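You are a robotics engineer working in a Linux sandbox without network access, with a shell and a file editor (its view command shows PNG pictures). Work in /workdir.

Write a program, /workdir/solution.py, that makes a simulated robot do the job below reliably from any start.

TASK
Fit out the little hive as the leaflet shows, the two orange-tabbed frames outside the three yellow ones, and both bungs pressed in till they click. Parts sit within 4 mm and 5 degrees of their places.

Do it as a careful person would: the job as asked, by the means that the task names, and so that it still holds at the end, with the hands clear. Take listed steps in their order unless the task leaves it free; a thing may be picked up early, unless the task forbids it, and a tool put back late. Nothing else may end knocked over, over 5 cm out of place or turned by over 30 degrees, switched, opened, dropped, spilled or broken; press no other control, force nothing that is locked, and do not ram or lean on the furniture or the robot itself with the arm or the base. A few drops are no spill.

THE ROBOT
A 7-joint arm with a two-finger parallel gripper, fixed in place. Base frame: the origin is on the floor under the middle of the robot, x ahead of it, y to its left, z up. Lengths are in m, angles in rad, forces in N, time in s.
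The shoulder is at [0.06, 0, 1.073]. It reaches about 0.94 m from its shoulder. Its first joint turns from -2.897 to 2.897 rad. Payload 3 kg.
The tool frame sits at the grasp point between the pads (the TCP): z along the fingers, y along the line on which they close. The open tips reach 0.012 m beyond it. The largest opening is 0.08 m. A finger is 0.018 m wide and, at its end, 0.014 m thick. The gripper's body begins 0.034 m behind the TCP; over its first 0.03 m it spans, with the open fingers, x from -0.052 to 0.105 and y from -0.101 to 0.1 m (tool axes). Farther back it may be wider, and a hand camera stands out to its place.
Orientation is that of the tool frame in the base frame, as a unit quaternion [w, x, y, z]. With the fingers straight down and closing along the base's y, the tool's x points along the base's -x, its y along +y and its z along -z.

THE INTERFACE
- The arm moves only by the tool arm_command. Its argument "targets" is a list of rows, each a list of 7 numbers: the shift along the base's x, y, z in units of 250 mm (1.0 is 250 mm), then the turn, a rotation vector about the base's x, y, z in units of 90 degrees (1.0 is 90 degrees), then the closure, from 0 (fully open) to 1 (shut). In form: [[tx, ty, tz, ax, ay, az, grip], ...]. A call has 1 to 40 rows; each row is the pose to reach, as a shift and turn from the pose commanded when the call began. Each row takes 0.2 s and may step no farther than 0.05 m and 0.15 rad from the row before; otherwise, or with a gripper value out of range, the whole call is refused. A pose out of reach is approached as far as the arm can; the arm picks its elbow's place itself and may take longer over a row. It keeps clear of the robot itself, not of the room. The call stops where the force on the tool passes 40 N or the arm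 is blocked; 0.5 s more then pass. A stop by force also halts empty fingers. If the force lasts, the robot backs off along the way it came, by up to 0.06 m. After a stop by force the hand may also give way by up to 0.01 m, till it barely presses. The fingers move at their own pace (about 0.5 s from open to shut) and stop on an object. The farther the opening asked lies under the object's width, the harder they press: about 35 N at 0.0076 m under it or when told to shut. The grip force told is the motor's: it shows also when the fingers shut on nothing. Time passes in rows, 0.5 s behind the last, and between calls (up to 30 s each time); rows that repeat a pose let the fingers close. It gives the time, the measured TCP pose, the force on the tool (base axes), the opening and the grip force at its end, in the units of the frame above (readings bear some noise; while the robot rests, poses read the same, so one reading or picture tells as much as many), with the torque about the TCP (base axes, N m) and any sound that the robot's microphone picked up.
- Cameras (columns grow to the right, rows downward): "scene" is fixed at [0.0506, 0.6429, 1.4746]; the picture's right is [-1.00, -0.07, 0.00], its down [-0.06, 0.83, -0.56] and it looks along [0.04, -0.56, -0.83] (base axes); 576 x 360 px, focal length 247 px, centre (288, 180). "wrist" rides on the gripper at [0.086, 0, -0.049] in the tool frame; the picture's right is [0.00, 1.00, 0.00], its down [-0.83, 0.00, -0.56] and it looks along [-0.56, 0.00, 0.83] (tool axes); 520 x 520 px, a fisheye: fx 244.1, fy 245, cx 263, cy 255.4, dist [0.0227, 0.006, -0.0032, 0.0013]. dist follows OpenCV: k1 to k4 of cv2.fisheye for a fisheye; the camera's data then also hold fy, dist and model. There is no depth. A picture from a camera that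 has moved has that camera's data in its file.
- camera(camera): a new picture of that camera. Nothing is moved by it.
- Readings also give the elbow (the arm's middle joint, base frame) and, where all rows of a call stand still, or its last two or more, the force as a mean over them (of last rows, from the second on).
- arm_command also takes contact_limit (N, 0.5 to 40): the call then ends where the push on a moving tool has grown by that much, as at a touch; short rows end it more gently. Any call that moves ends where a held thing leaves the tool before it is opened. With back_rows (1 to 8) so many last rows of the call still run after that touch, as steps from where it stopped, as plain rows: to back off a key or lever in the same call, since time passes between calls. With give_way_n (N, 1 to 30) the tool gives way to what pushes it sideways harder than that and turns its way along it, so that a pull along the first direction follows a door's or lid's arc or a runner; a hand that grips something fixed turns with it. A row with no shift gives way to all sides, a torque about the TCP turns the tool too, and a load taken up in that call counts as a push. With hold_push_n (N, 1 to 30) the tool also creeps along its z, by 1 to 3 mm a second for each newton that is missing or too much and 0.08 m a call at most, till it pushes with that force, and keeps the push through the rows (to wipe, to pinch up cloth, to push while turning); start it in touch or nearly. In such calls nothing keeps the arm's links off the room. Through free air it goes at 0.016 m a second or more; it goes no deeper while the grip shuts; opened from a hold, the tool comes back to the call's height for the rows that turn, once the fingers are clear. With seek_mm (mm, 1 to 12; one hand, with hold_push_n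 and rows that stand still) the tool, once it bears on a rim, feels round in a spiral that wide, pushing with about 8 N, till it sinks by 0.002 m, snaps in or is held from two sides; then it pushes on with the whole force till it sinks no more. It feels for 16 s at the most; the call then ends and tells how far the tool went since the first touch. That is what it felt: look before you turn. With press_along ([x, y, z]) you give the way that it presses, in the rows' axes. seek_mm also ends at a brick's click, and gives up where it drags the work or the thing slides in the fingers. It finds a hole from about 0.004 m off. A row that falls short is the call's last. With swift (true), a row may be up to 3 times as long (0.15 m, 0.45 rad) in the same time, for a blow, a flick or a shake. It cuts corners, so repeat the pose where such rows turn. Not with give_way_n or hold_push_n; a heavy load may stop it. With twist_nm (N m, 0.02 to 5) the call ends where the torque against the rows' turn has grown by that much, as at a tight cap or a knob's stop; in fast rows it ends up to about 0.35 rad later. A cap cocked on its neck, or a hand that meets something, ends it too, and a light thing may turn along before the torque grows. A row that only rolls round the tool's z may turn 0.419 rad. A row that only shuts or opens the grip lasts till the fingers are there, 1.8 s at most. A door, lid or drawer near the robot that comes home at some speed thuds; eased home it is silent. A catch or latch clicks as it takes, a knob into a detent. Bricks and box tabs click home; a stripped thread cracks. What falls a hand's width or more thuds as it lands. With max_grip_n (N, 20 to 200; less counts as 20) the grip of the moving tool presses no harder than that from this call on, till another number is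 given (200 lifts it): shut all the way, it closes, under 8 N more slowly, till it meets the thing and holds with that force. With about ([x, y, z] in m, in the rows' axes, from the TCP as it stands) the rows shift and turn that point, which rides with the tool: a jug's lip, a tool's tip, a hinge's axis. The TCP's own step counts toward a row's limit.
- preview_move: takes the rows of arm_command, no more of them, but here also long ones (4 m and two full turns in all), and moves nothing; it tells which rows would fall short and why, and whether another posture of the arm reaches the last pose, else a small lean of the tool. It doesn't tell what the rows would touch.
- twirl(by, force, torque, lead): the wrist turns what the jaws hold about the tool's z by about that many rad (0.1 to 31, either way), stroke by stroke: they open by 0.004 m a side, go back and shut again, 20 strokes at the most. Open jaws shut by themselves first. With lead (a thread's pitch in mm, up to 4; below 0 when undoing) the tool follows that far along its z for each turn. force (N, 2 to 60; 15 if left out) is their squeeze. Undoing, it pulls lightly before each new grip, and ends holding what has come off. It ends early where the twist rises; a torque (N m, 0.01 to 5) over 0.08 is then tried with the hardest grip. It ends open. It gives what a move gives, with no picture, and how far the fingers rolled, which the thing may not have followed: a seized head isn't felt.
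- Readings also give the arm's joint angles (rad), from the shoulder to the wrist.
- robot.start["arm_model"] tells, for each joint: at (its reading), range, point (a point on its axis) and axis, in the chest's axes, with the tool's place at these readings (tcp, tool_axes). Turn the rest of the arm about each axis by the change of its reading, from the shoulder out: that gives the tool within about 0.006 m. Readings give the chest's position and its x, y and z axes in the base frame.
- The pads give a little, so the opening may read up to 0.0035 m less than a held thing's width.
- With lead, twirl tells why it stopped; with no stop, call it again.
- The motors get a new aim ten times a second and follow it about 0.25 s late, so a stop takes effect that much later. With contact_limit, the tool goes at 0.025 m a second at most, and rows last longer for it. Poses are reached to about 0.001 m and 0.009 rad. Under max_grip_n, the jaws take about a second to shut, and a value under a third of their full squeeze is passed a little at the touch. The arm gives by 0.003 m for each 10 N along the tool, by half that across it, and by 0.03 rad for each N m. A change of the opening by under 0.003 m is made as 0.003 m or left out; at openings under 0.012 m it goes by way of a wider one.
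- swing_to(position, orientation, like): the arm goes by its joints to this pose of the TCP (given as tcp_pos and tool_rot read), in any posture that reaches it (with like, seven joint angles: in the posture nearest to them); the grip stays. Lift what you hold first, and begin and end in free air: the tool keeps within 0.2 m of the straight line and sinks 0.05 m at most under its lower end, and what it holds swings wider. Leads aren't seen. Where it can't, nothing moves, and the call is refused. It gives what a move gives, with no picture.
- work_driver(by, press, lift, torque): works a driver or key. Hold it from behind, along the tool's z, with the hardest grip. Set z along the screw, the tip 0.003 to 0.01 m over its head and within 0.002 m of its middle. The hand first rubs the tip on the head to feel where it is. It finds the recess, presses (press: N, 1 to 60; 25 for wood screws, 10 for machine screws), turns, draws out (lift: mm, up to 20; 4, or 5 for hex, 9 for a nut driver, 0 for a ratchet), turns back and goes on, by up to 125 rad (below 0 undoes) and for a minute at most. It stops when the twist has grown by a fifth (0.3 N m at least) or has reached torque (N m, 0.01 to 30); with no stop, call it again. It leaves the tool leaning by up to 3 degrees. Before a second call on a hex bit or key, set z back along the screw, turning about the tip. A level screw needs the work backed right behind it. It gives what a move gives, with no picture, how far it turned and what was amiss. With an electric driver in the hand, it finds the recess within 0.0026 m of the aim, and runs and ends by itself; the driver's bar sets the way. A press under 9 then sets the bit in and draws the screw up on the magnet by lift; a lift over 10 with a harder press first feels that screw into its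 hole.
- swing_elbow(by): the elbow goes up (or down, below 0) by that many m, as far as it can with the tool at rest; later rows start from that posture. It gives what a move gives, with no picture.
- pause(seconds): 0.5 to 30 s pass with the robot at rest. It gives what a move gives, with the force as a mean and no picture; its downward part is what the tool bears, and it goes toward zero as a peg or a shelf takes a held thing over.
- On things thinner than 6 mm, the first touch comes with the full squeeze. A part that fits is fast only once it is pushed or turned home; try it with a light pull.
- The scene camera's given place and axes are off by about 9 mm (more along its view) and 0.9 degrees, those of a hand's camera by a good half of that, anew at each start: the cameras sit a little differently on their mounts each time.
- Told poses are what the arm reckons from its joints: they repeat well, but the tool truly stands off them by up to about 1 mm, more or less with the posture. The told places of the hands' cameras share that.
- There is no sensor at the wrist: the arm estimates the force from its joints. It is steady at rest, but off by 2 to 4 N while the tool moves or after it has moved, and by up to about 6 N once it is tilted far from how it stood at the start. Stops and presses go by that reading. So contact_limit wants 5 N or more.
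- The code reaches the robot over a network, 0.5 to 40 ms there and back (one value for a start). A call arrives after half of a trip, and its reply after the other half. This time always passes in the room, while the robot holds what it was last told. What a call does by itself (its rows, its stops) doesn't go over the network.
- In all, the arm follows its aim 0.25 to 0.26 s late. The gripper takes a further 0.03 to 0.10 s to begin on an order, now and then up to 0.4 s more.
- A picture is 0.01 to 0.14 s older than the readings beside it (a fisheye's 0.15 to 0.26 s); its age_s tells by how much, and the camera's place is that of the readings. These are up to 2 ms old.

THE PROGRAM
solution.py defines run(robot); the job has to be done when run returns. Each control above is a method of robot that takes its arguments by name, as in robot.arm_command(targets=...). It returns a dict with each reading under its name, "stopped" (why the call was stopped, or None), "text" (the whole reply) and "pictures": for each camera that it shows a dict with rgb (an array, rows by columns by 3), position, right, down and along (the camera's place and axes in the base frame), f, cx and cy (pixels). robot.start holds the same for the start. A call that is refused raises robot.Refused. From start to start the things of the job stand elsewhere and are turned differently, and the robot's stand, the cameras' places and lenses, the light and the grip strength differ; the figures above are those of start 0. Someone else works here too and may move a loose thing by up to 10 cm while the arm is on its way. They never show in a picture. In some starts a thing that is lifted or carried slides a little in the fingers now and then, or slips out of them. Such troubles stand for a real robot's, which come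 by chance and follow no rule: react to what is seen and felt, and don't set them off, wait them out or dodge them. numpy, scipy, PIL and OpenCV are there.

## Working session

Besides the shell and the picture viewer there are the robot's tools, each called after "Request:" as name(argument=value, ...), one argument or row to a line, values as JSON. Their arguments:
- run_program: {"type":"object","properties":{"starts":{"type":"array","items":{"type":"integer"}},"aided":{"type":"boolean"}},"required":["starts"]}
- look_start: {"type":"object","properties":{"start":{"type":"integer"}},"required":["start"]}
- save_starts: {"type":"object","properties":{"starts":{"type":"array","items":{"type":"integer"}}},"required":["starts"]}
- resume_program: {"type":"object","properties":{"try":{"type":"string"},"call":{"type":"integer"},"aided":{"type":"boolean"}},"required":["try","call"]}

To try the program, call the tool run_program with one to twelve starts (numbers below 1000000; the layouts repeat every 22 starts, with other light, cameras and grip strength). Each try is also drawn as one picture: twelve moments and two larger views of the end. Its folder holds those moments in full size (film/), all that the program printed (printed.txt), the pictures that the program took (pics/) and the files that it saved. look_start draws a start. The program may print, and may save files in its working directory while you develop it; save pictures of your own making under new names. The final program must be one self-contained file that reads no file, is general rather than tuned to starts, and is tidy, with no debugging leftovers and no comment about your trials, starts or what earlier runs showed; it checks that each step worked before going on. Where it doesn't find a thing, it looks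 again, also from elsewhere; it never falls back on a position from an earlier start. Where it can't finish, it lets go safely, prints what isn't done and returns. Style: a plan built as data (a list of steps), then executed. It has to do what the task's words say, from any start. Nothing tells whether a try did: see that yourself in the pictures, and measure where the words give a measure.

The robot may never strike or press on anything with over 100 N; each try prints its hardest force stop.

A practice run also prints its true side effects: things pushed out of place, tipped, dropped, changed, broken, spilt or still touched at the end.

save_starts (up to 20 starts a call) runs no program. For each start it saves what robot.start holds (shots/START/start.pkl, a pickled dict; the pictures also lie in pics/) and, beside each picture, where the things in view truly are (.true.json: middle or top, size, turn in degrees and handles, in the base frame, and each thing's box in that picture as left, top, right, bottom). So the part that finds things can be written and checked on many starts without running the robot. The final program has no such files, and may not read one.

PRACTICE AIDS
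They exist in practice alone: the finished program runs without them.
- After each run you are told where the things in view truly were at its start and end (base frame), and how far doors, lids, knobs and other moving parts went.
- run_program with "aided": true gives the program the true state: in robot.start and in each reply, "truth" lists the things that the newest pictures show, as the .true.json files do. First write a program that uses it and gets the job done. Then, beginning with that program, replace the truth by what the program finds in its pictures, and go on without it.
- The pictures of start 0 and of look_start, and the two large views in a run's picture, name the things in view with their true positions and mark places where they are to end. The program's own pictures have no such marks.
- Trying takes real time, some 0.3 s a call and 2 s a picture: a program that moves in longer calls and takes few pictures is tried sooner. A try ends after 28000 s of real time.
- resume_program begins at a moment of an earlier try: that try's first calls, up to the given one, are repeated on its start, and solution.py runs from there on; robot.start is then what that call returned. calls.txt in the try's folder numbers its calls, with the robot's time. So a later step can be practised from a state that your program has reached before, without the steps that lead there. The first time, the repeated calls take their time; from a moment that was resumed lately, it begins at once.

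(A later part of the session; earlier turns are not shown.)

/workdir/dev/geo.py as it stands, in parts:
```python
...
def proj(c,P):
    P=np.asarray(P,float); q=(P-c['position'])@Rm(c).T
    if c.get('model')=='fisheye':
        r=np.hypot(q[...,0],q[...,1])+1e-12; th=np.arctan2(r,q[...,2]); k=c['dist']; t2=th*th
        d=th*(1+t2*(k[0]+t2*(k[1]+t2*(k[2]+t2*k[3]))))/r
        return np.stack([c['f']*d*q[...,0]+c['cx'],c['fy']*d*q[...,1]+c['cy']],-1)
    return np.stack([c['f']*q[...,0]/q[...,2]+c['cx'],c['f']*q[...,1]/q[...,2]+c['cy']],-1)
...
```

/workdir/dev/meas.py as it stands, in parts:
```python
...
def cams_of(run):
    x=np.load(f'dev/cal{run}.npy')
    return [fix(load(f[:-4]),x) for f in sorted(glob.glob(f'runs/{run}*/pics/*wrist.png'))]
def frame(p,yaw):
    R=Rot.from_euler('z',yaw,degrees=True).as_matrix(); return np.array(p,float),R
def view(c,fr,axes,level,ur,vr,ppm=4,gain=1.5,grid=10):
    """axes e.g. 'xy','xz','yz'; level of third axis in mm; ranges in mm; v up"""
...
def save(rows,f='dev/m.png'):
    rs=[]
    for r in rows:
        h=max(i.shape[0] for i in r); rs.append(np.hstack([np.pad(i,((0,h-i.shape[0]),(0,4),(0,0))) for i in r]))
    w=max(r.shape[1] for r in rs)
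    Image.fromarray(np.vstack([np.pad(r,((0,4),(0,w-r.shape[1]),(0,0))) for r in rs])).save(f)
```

View /workdir/dev/m.png

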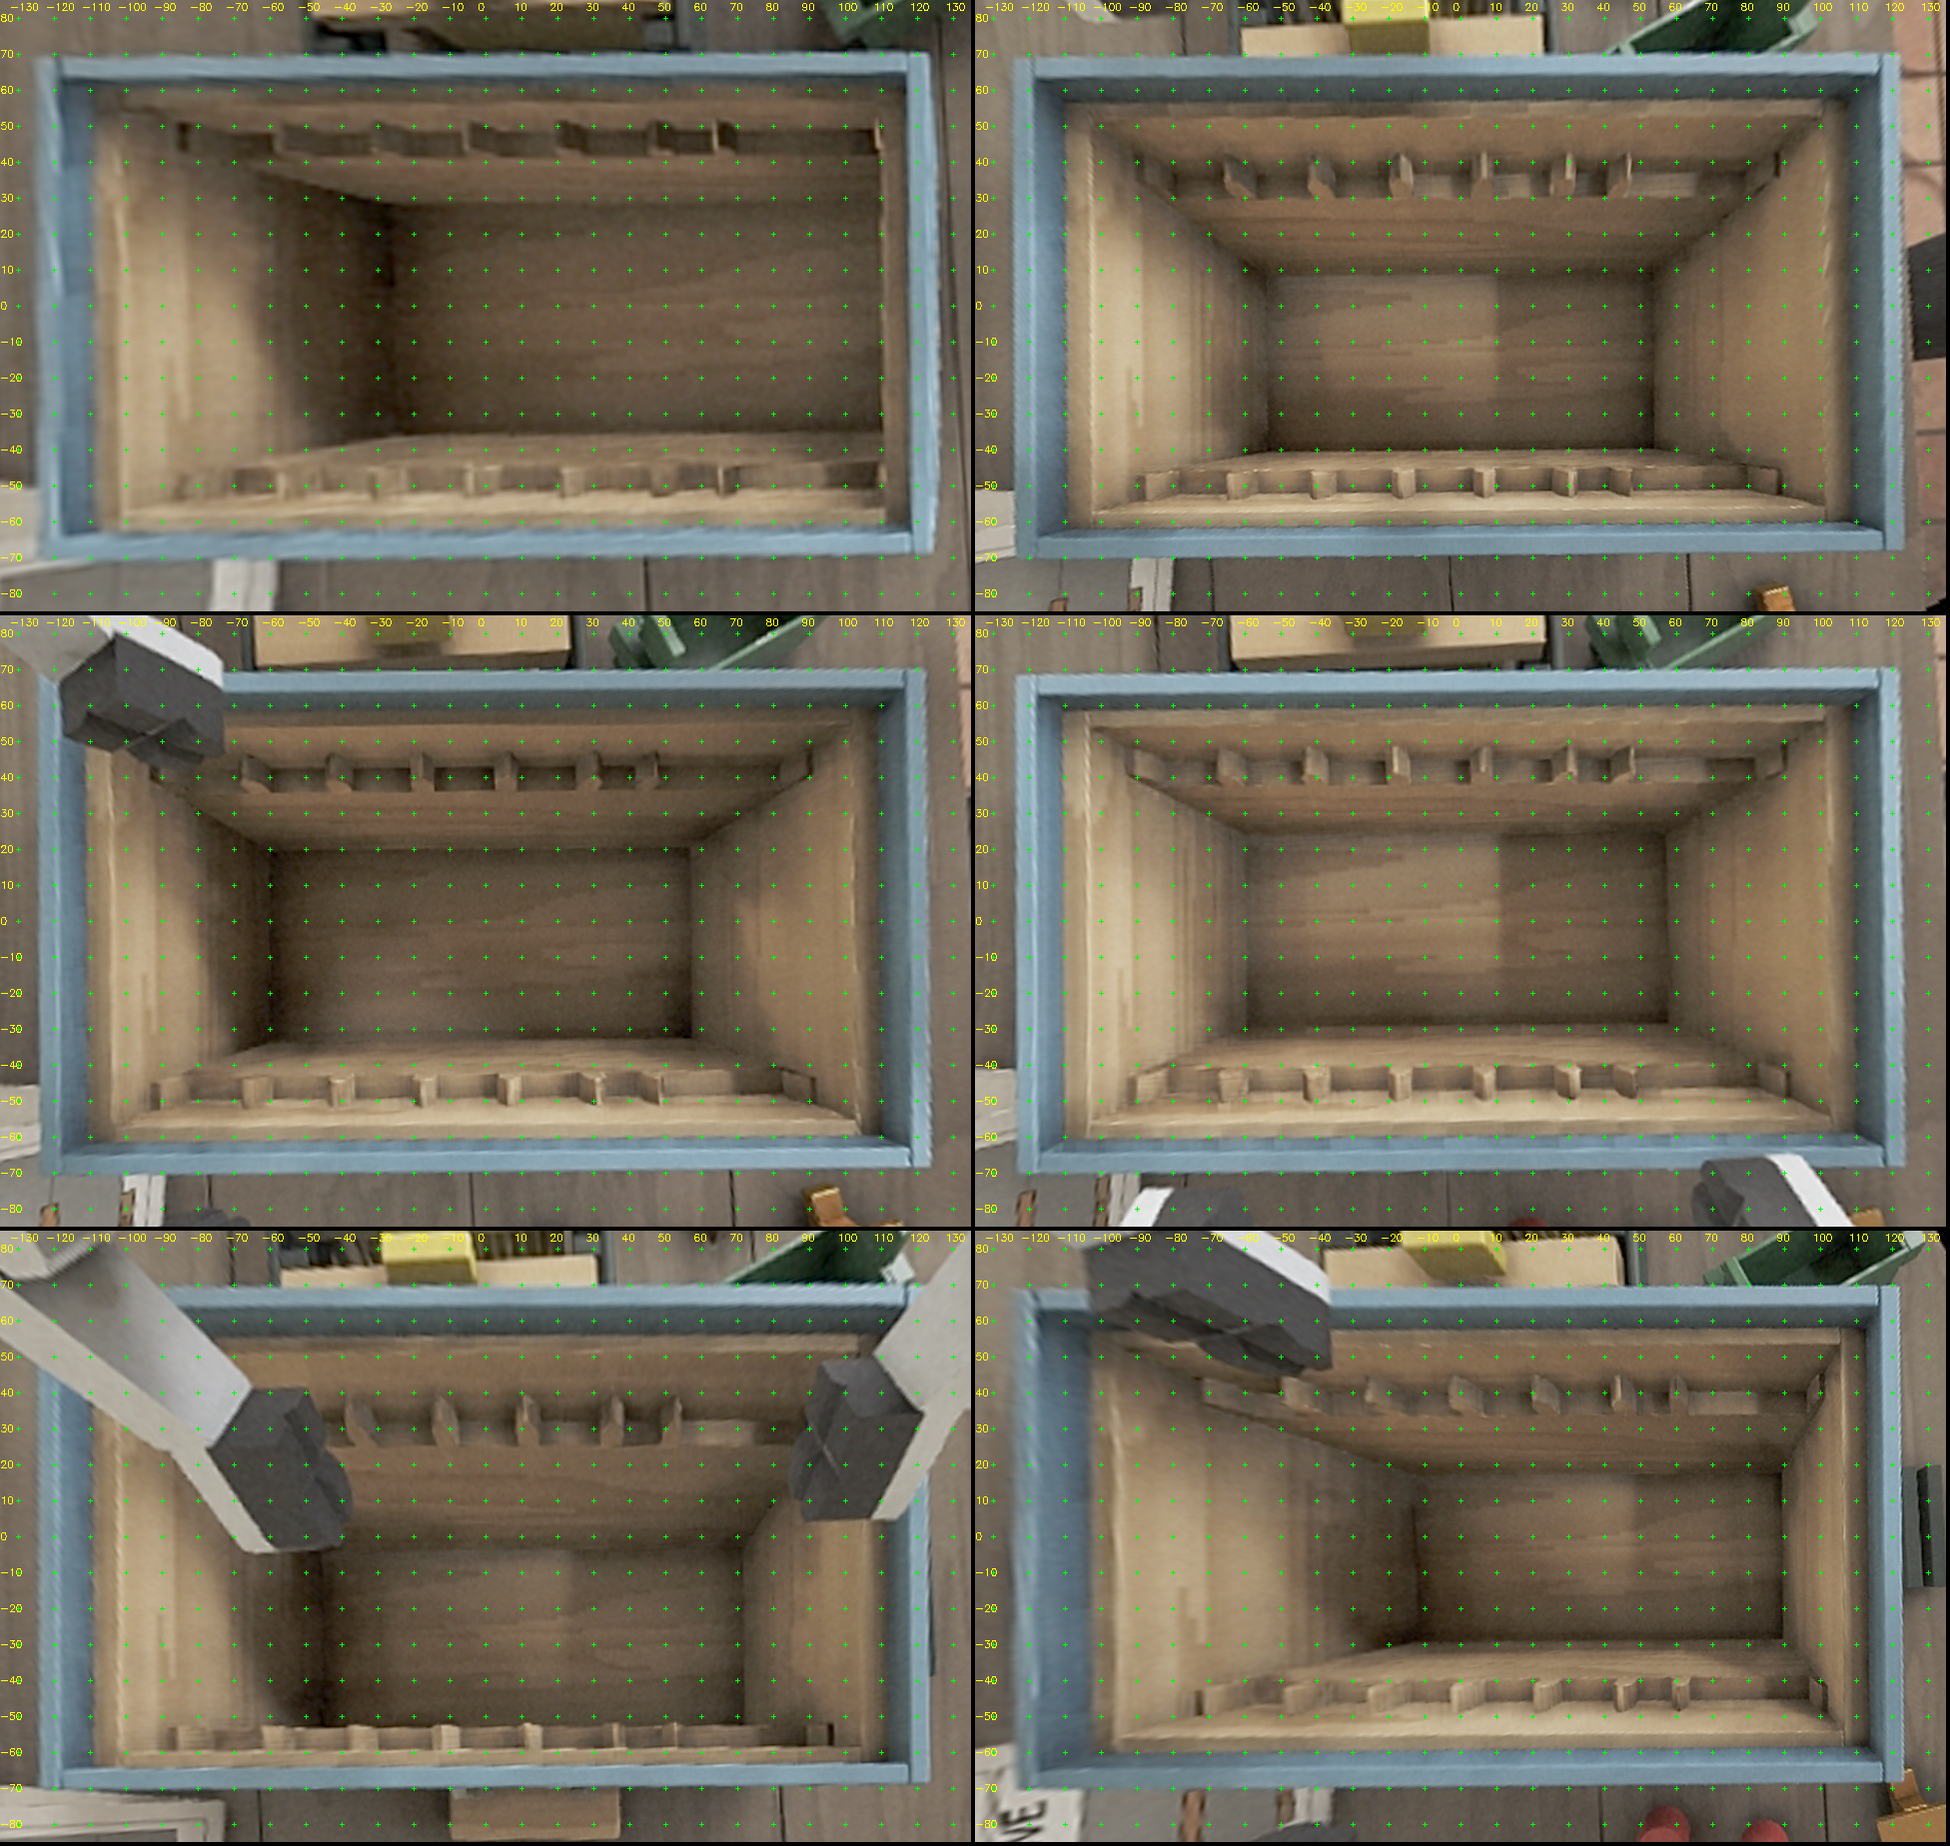

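```bash
cd /workdir; cat >> dev/meas.py <<'E'
def t3(fr,obs):
    """obs: (cam, point in the frame's mm as read off a view)"""
    o,R=fr
    P=tri([(c,proj(c,o+R@np.array(p)/1000)) for c,p in obs]); return np.round((P-o)@R*1000,1)
E
python3 -c "
import sys;sys.path.insert(0,'dev')
from meas import *
C=cams_of('006');H=frame((0.686-0.0001,0.118-0.0158,0.74),177.2)
save([[view(C[i],H,'xz',50,(-125,125),(70,140),7)] for i in (6,12,7)]+[[view(C[i],H,'xz',-50,(-125,125),(70,140),7)] for i in (10,)])
"
```

```text
(no output)
```

View /workdir/dev/m.png

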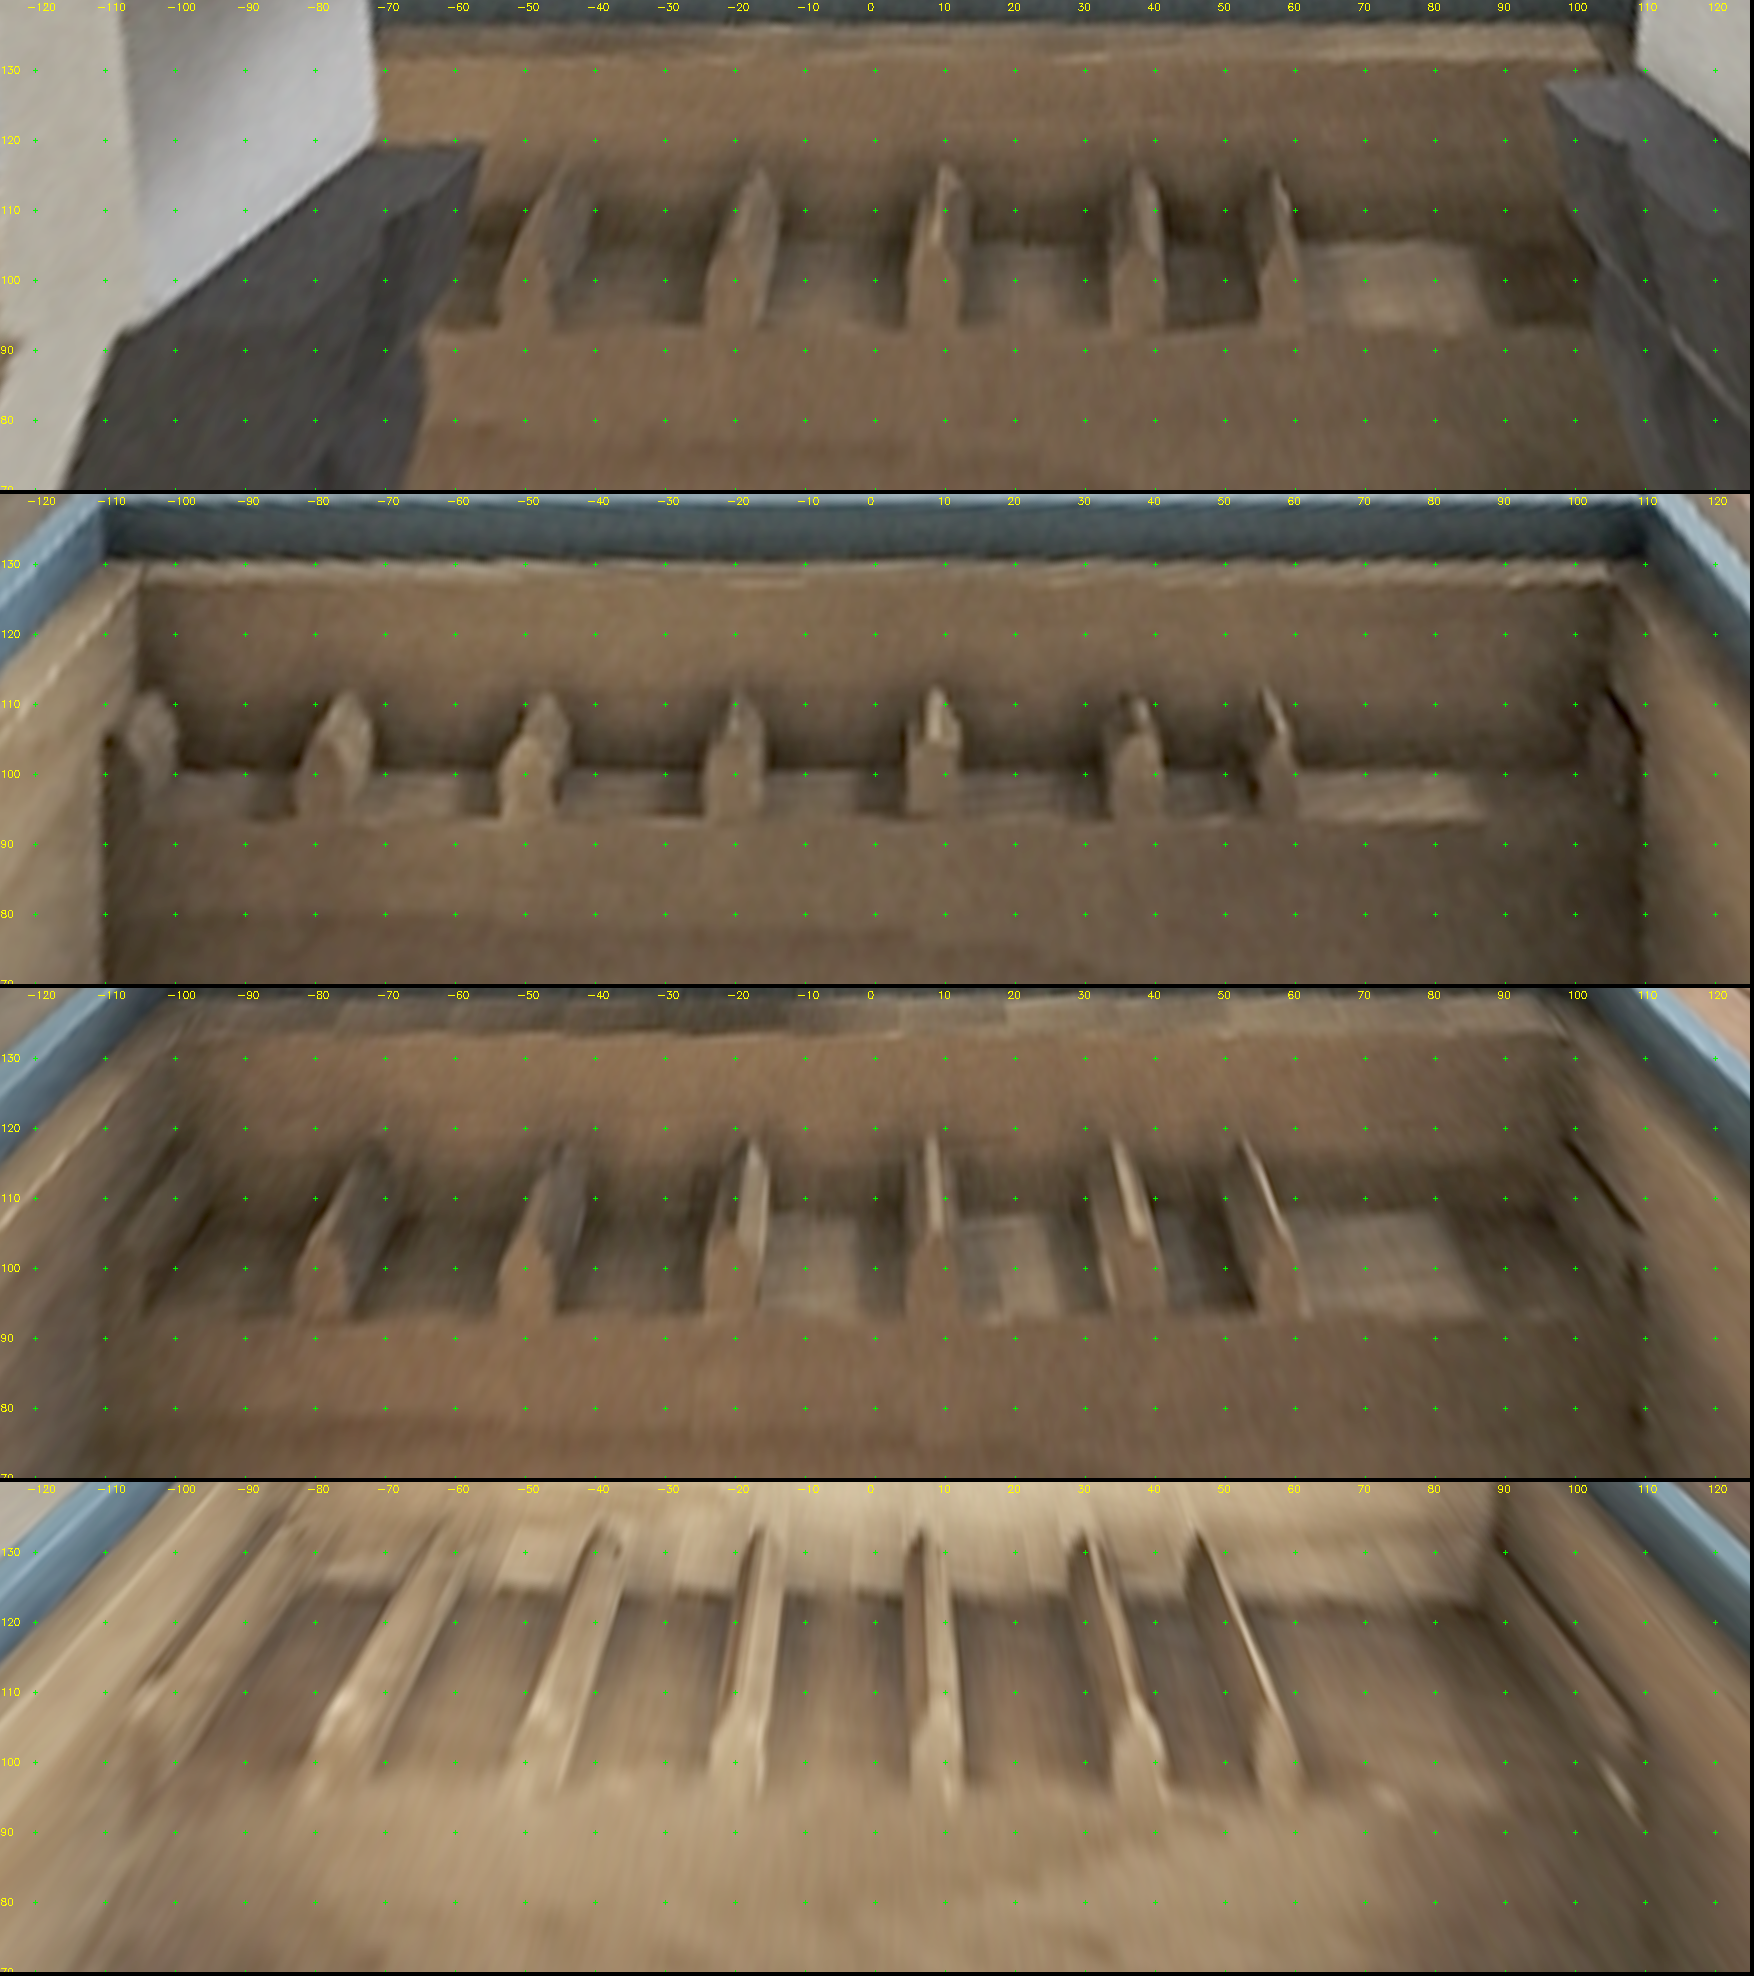

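```bash
cd /workdir; python3 -c "
import sys;sys.path.insert(0,'dev')
from meas import *
C=cams_of('006');H=frame((0.686-0.0001,0.118-0.0158,0.74),177.2)
save([[view(C[i],H,'xz',-79,(-60,60),(-15,60),8,2.2) for i in r] for r in ((14,15),(16,13))]+[[view(C[i],H,'xy',40,(-60,60),(-110,-50),8,2.2) for i in (12,13)]])
"
```

```text
(no output)
```

View /workdir/dev/m.png

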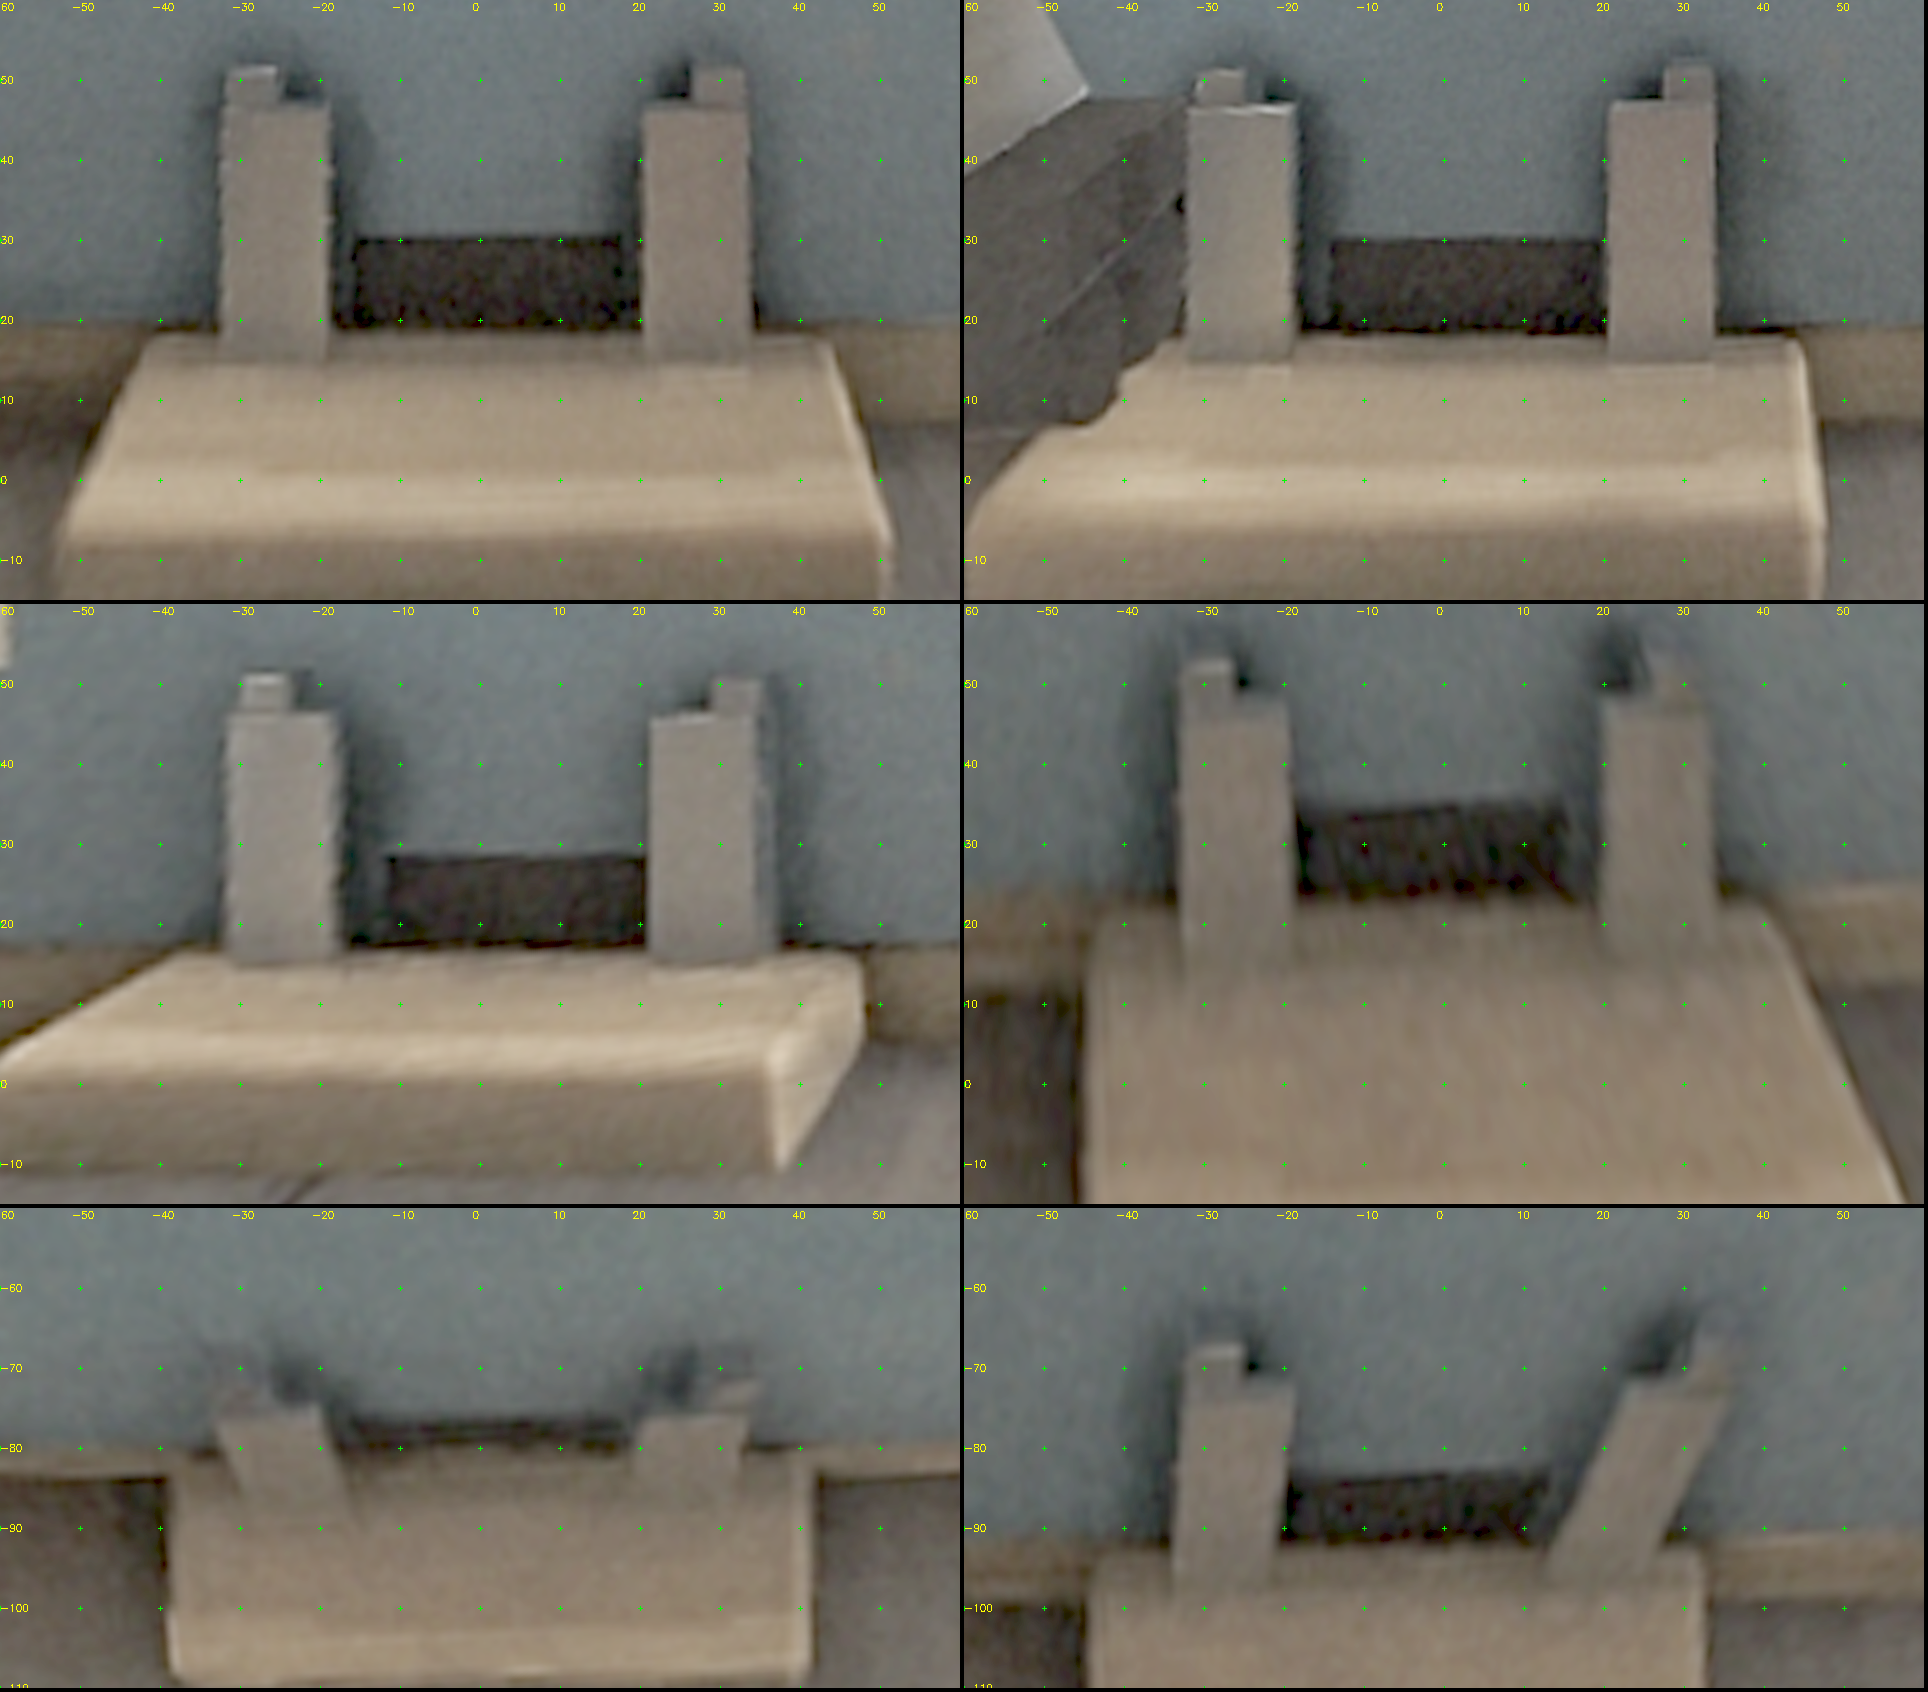

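```bash
cd /workdir; python3 -c "
import sys;sys.path.insert(0,'dev')
from meas import *
C=cams_of('006');G=frame((0.502,0.275,0.74),12)
save([[view(C[i],G,'xy',24,(-40,40),(-45,45),8,1.6) for i in (17,18,19)],[view(C[i],G,'xy',10,(-40,40),(-45,45),8,1.8) for i in (17,21,8)],[view(C[20],G,'yz',-25.5,(-45,45),(-10,40),7,1.8),view(C[20],G,'yz',-7,(-45,45),(-10,40),7,1.8),view(C[21],G,'xz',-33,(-45,45),(-10,40),7,1.8)]])
"
```

```text
(no output)
```

View /workdir/dev/m.png

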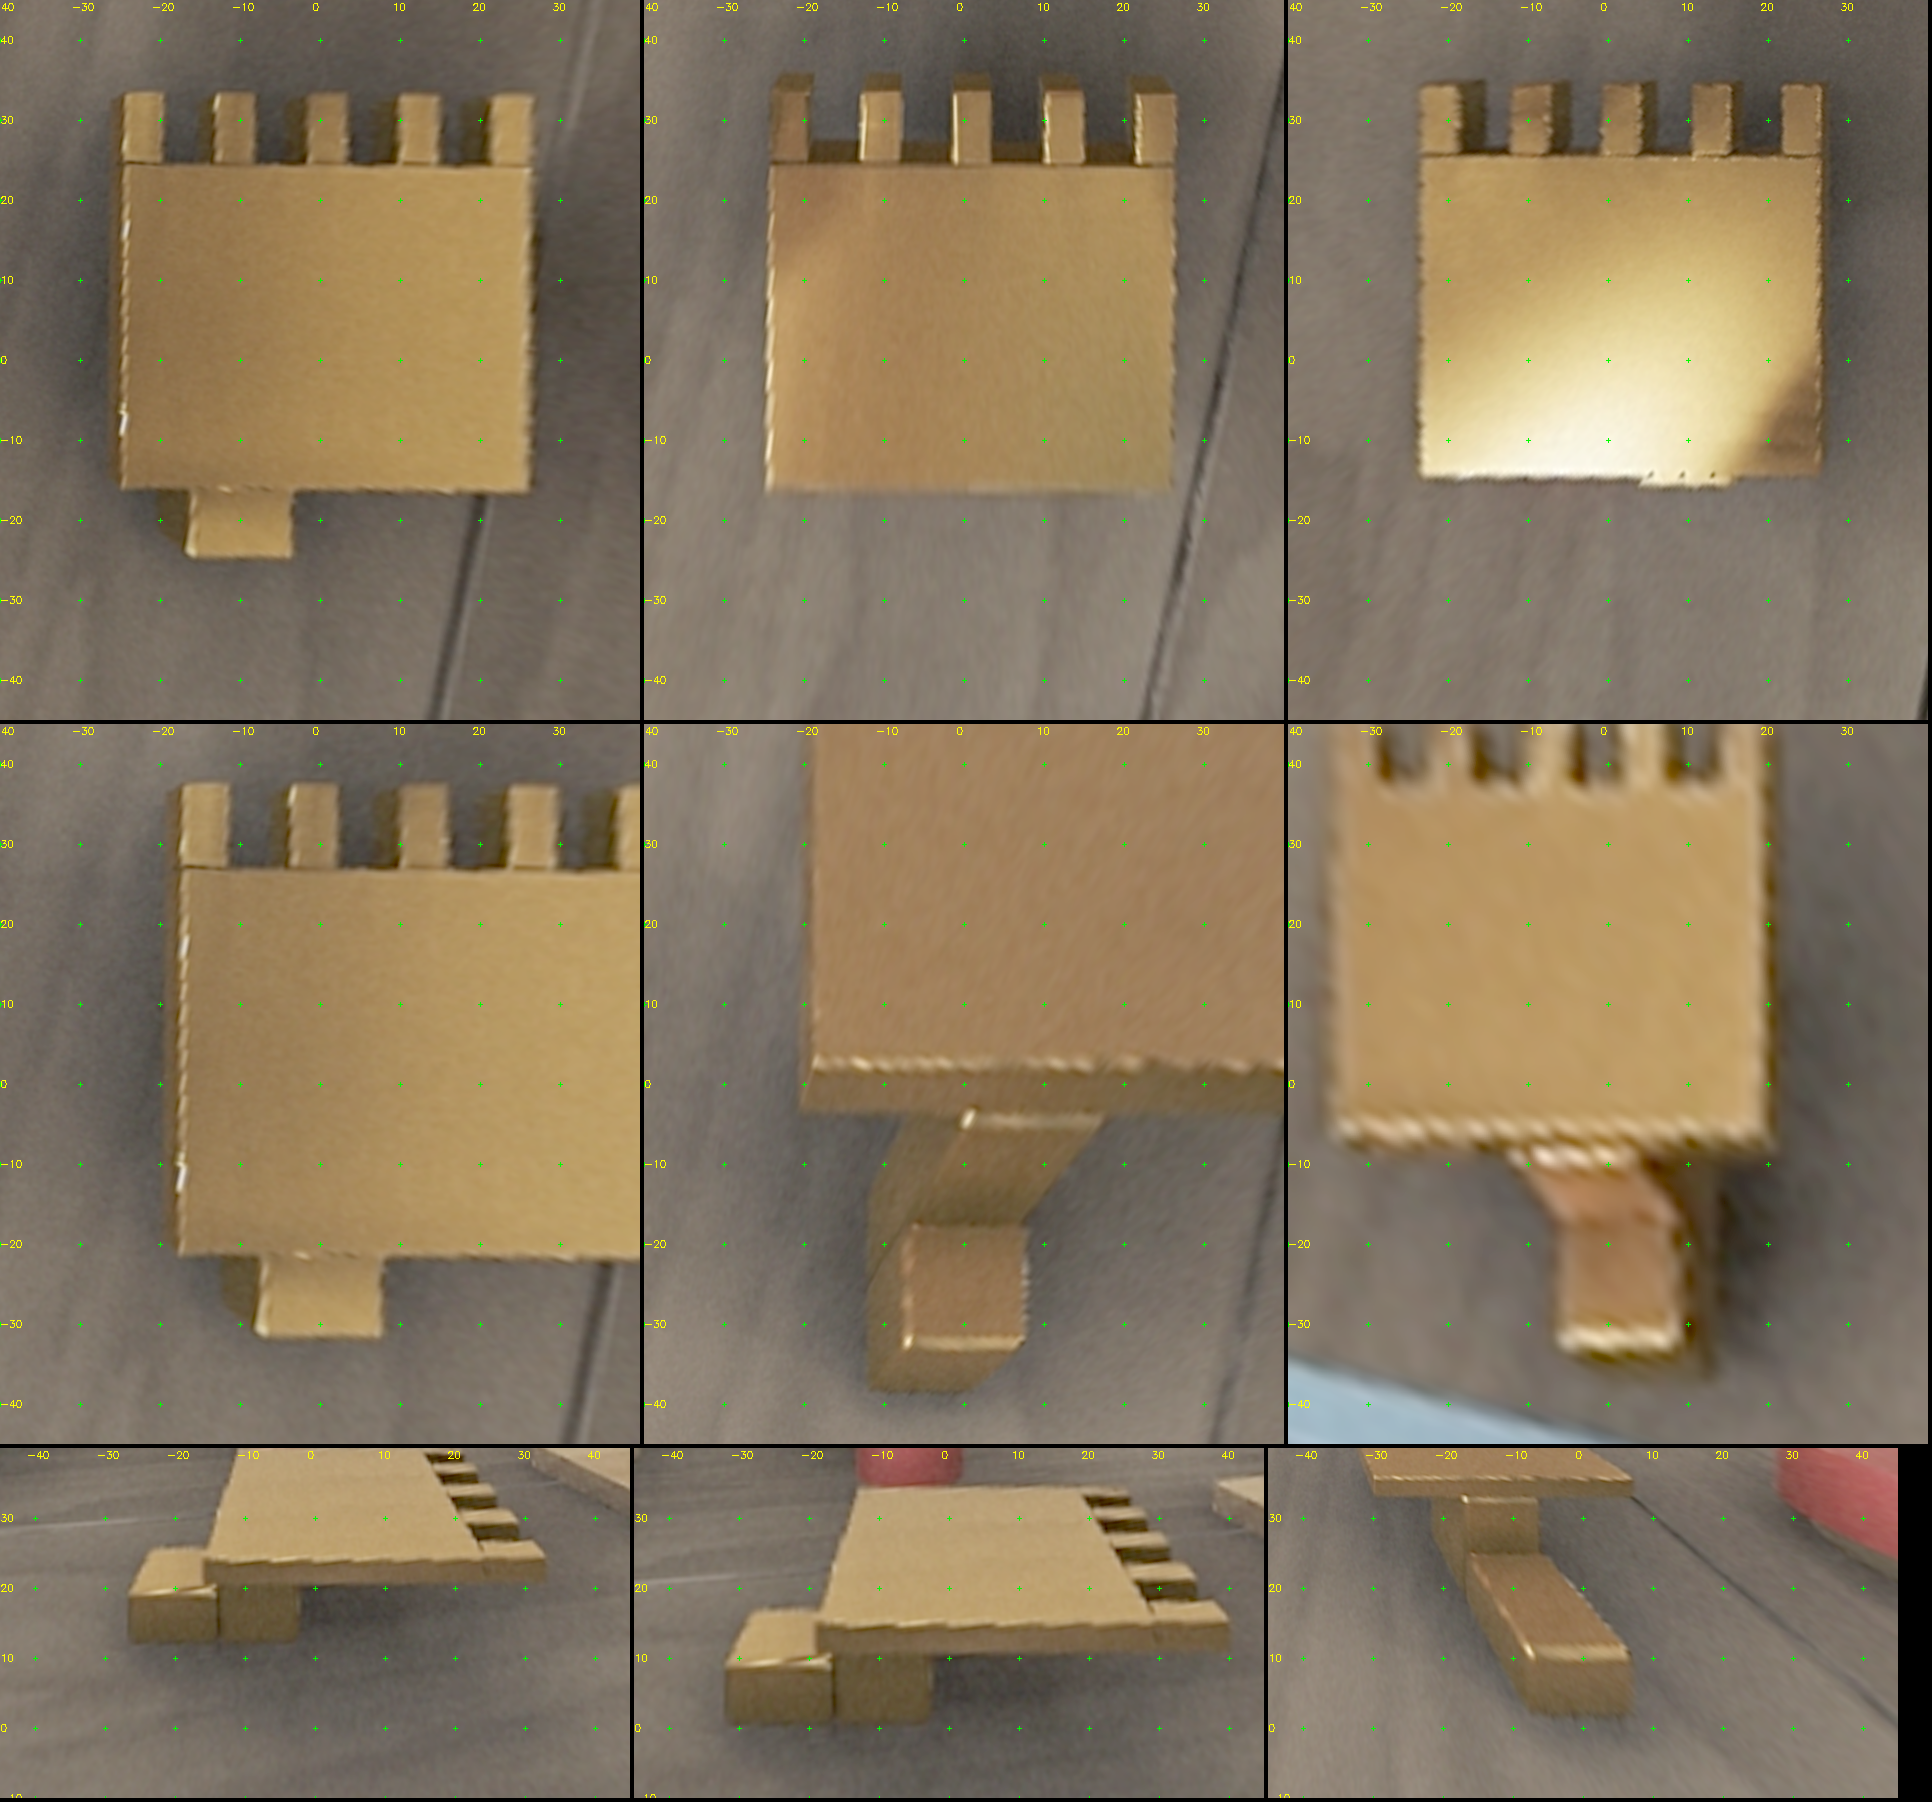

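```bash
cd /workdir; python3 -c "
import sys;sys.path.insert(0,'dev')
from meas import *
C=cams_of('006');G=frame((0.485,0.10,0.74),0)
F=frame((0.553,-0.052,0.74),117)
save([[view(C[i],G,'xy',20,(-35,35),(-45,45),6.5,2.5) for i in (22,24,25,9)],[view(C[22],G,'yz',-10,(-45,45),(-10,40),7,2.5),view(C[24],G,'xz',33,(-35,35),(-10,40),7,2.5),view(C[18],G,'xz',33,(-35,35),(-10,40),7,2.5)],
[view(C[i],F,'yx',40,(-70,70),(-35,35),6.5,2) for i in (25,31)],[view(C[29],F,'yz',-22,(-70,70),(-10,65),6.5,2),view(C[27],F,'xz',58,(-35,35),(-10,65),6.5,2),view(C[26],F,'xz',58,(-35,35),(-10,65),6.5,2)]])
"
```

```text
(no output)
```

View /workdir/dev/m.png

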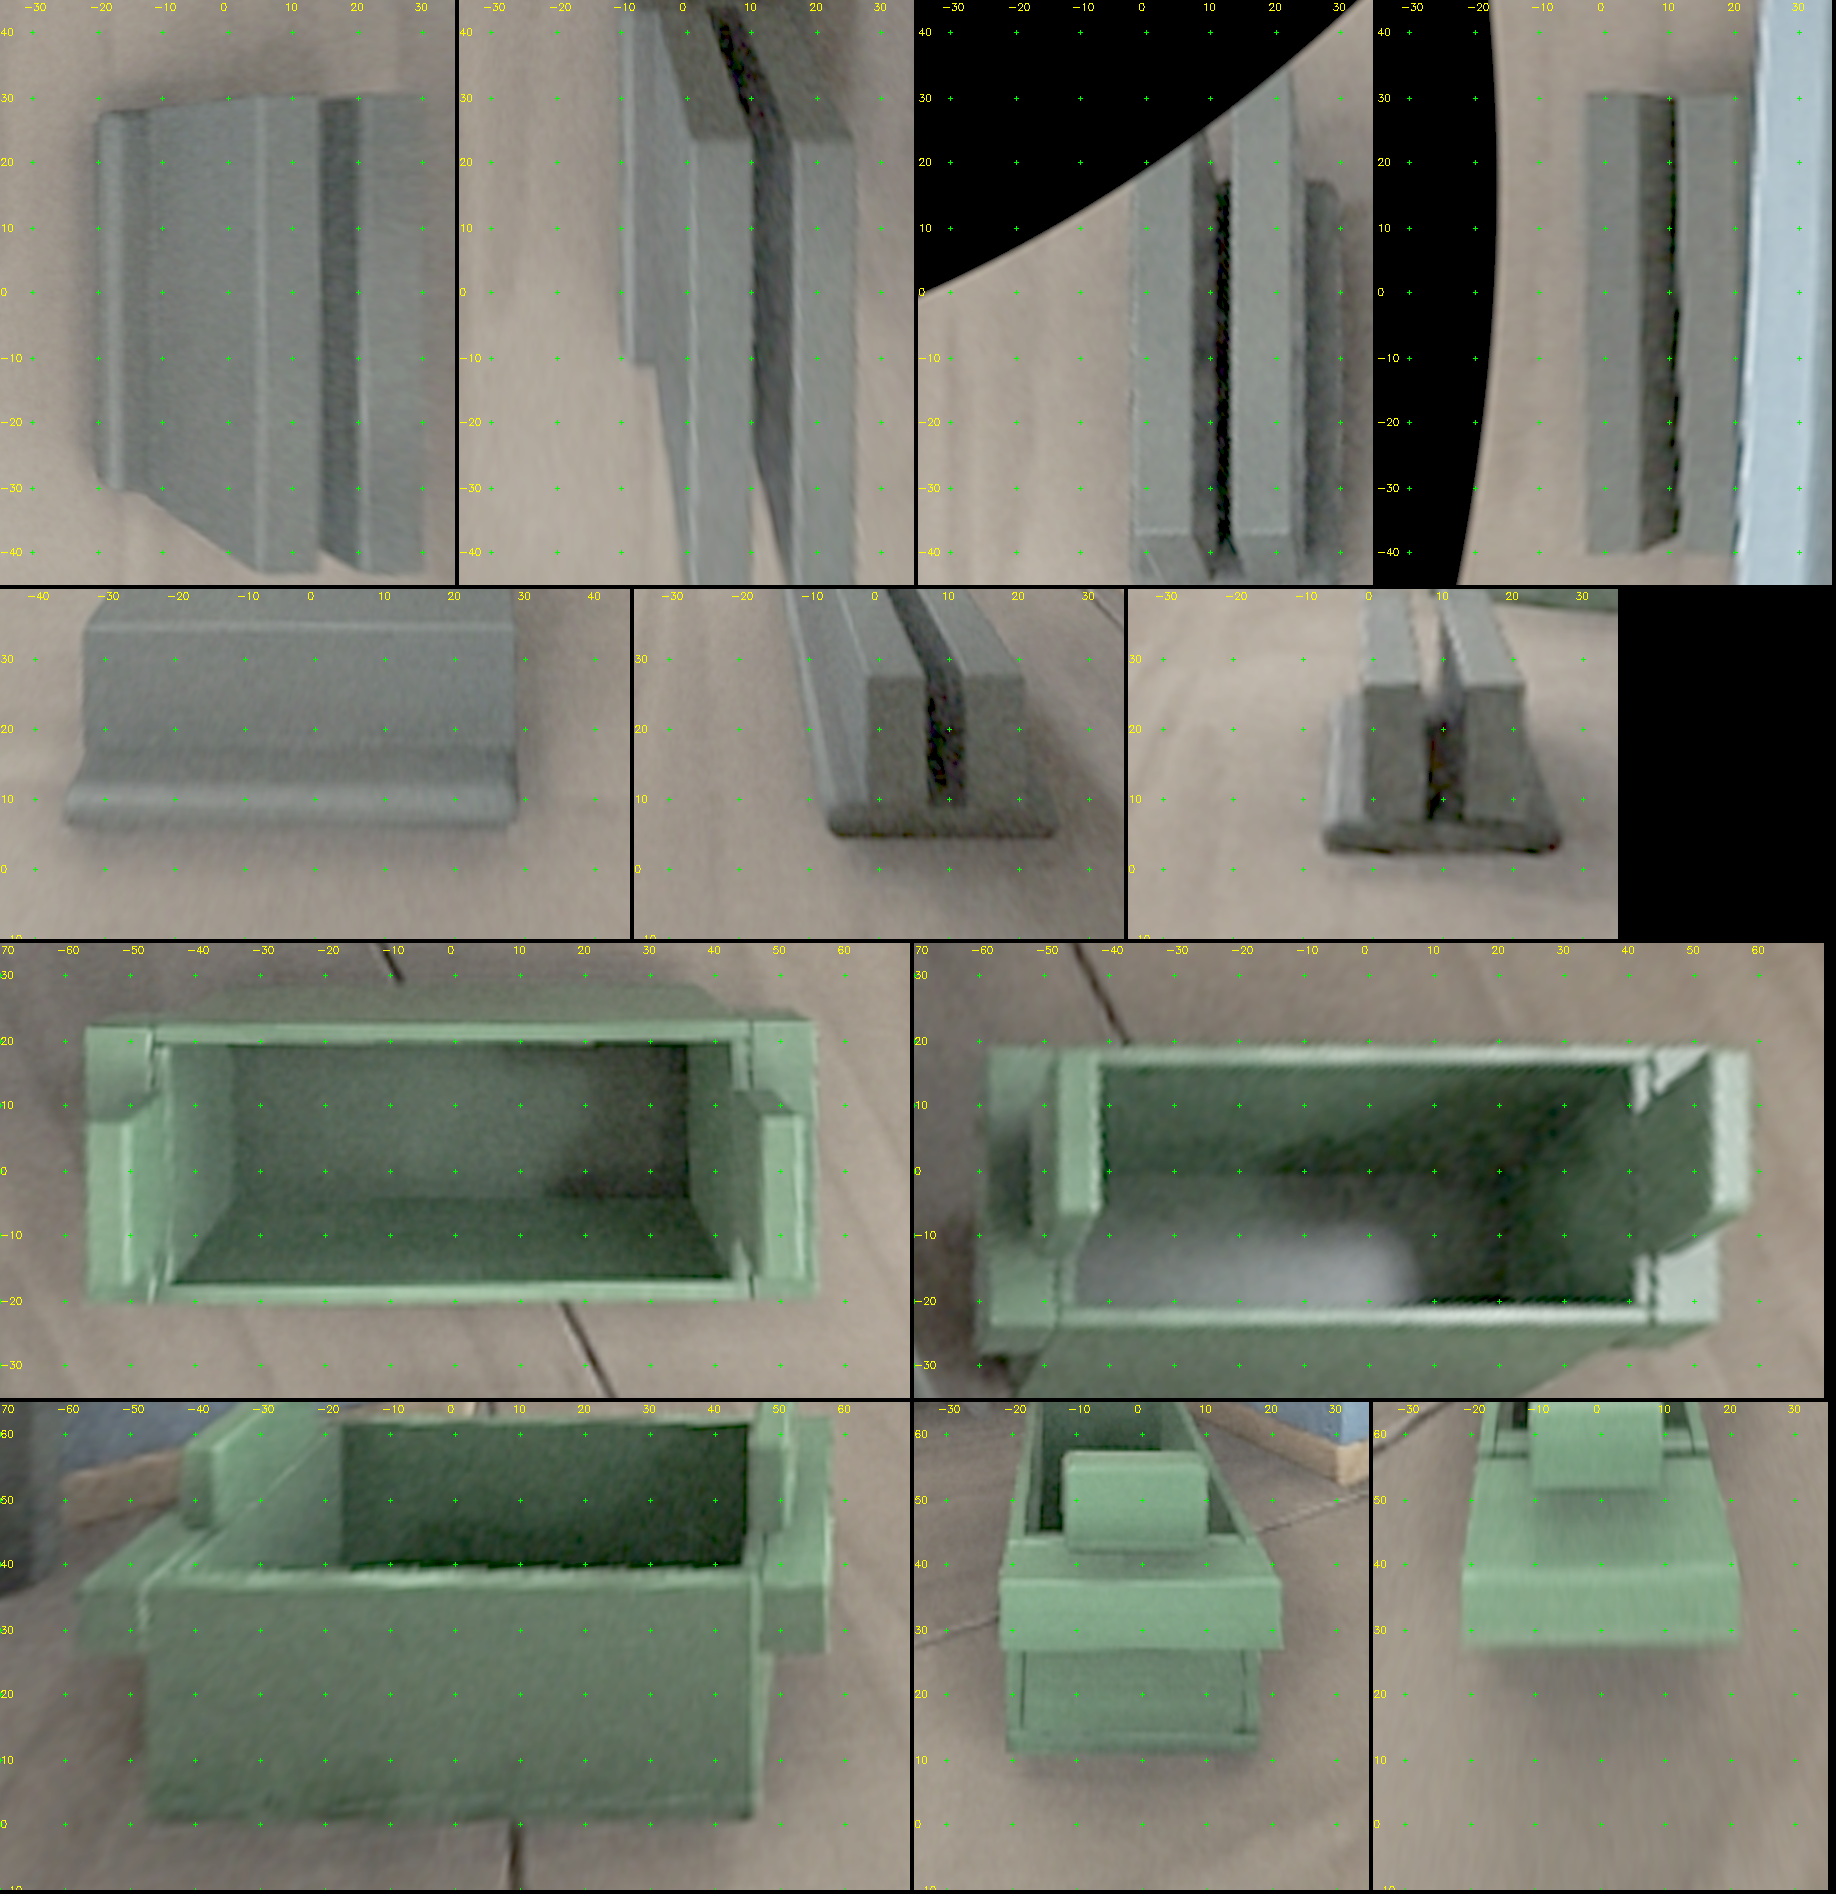

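```bash
cd /workdir; python3 -c "
import sys;sys.path.insert(0,'dev')
from meas import *
C=cams_of('006');G=frame((0.705,-0.105,0.74),0)
F=frame((0.549,-0.153,0.74),121);B=frame((0.656,0.273,0.74),0)
save([[view(C[i],G,'yx',90,(-125,125),(-75,75),3.9,1.6) for i in (30,31)],[view(C[32],G,'xz',-100,(-70,70),(60,120),6.5,1.6),view(C[33],G,'xz',-100,(-70,70),(60,120),6.5,1.6)],
[view(C[28],G,'yz',-48,(-125,125),(-5,110),4,2),view(C[25],G,'yz',-48,(-125,105),(-5,110),4,2)],
[view(C[25],F,'yz',0,(-50,50),(-10,55),6.5,1.5),view(C[28],F,'xz',0,(-25,25),(-20,55),6.5,1.5),view(C[28],F,'xz',42,(-25,25),(-10,55),6.5,1.5),view(C[16],B,'xz',0,(-22,22),(-10,40),7,2),view(C[20],B,'yz',-61,(-10,34),(-10,40),7,2)]])
"
```

```text
(no output)
```

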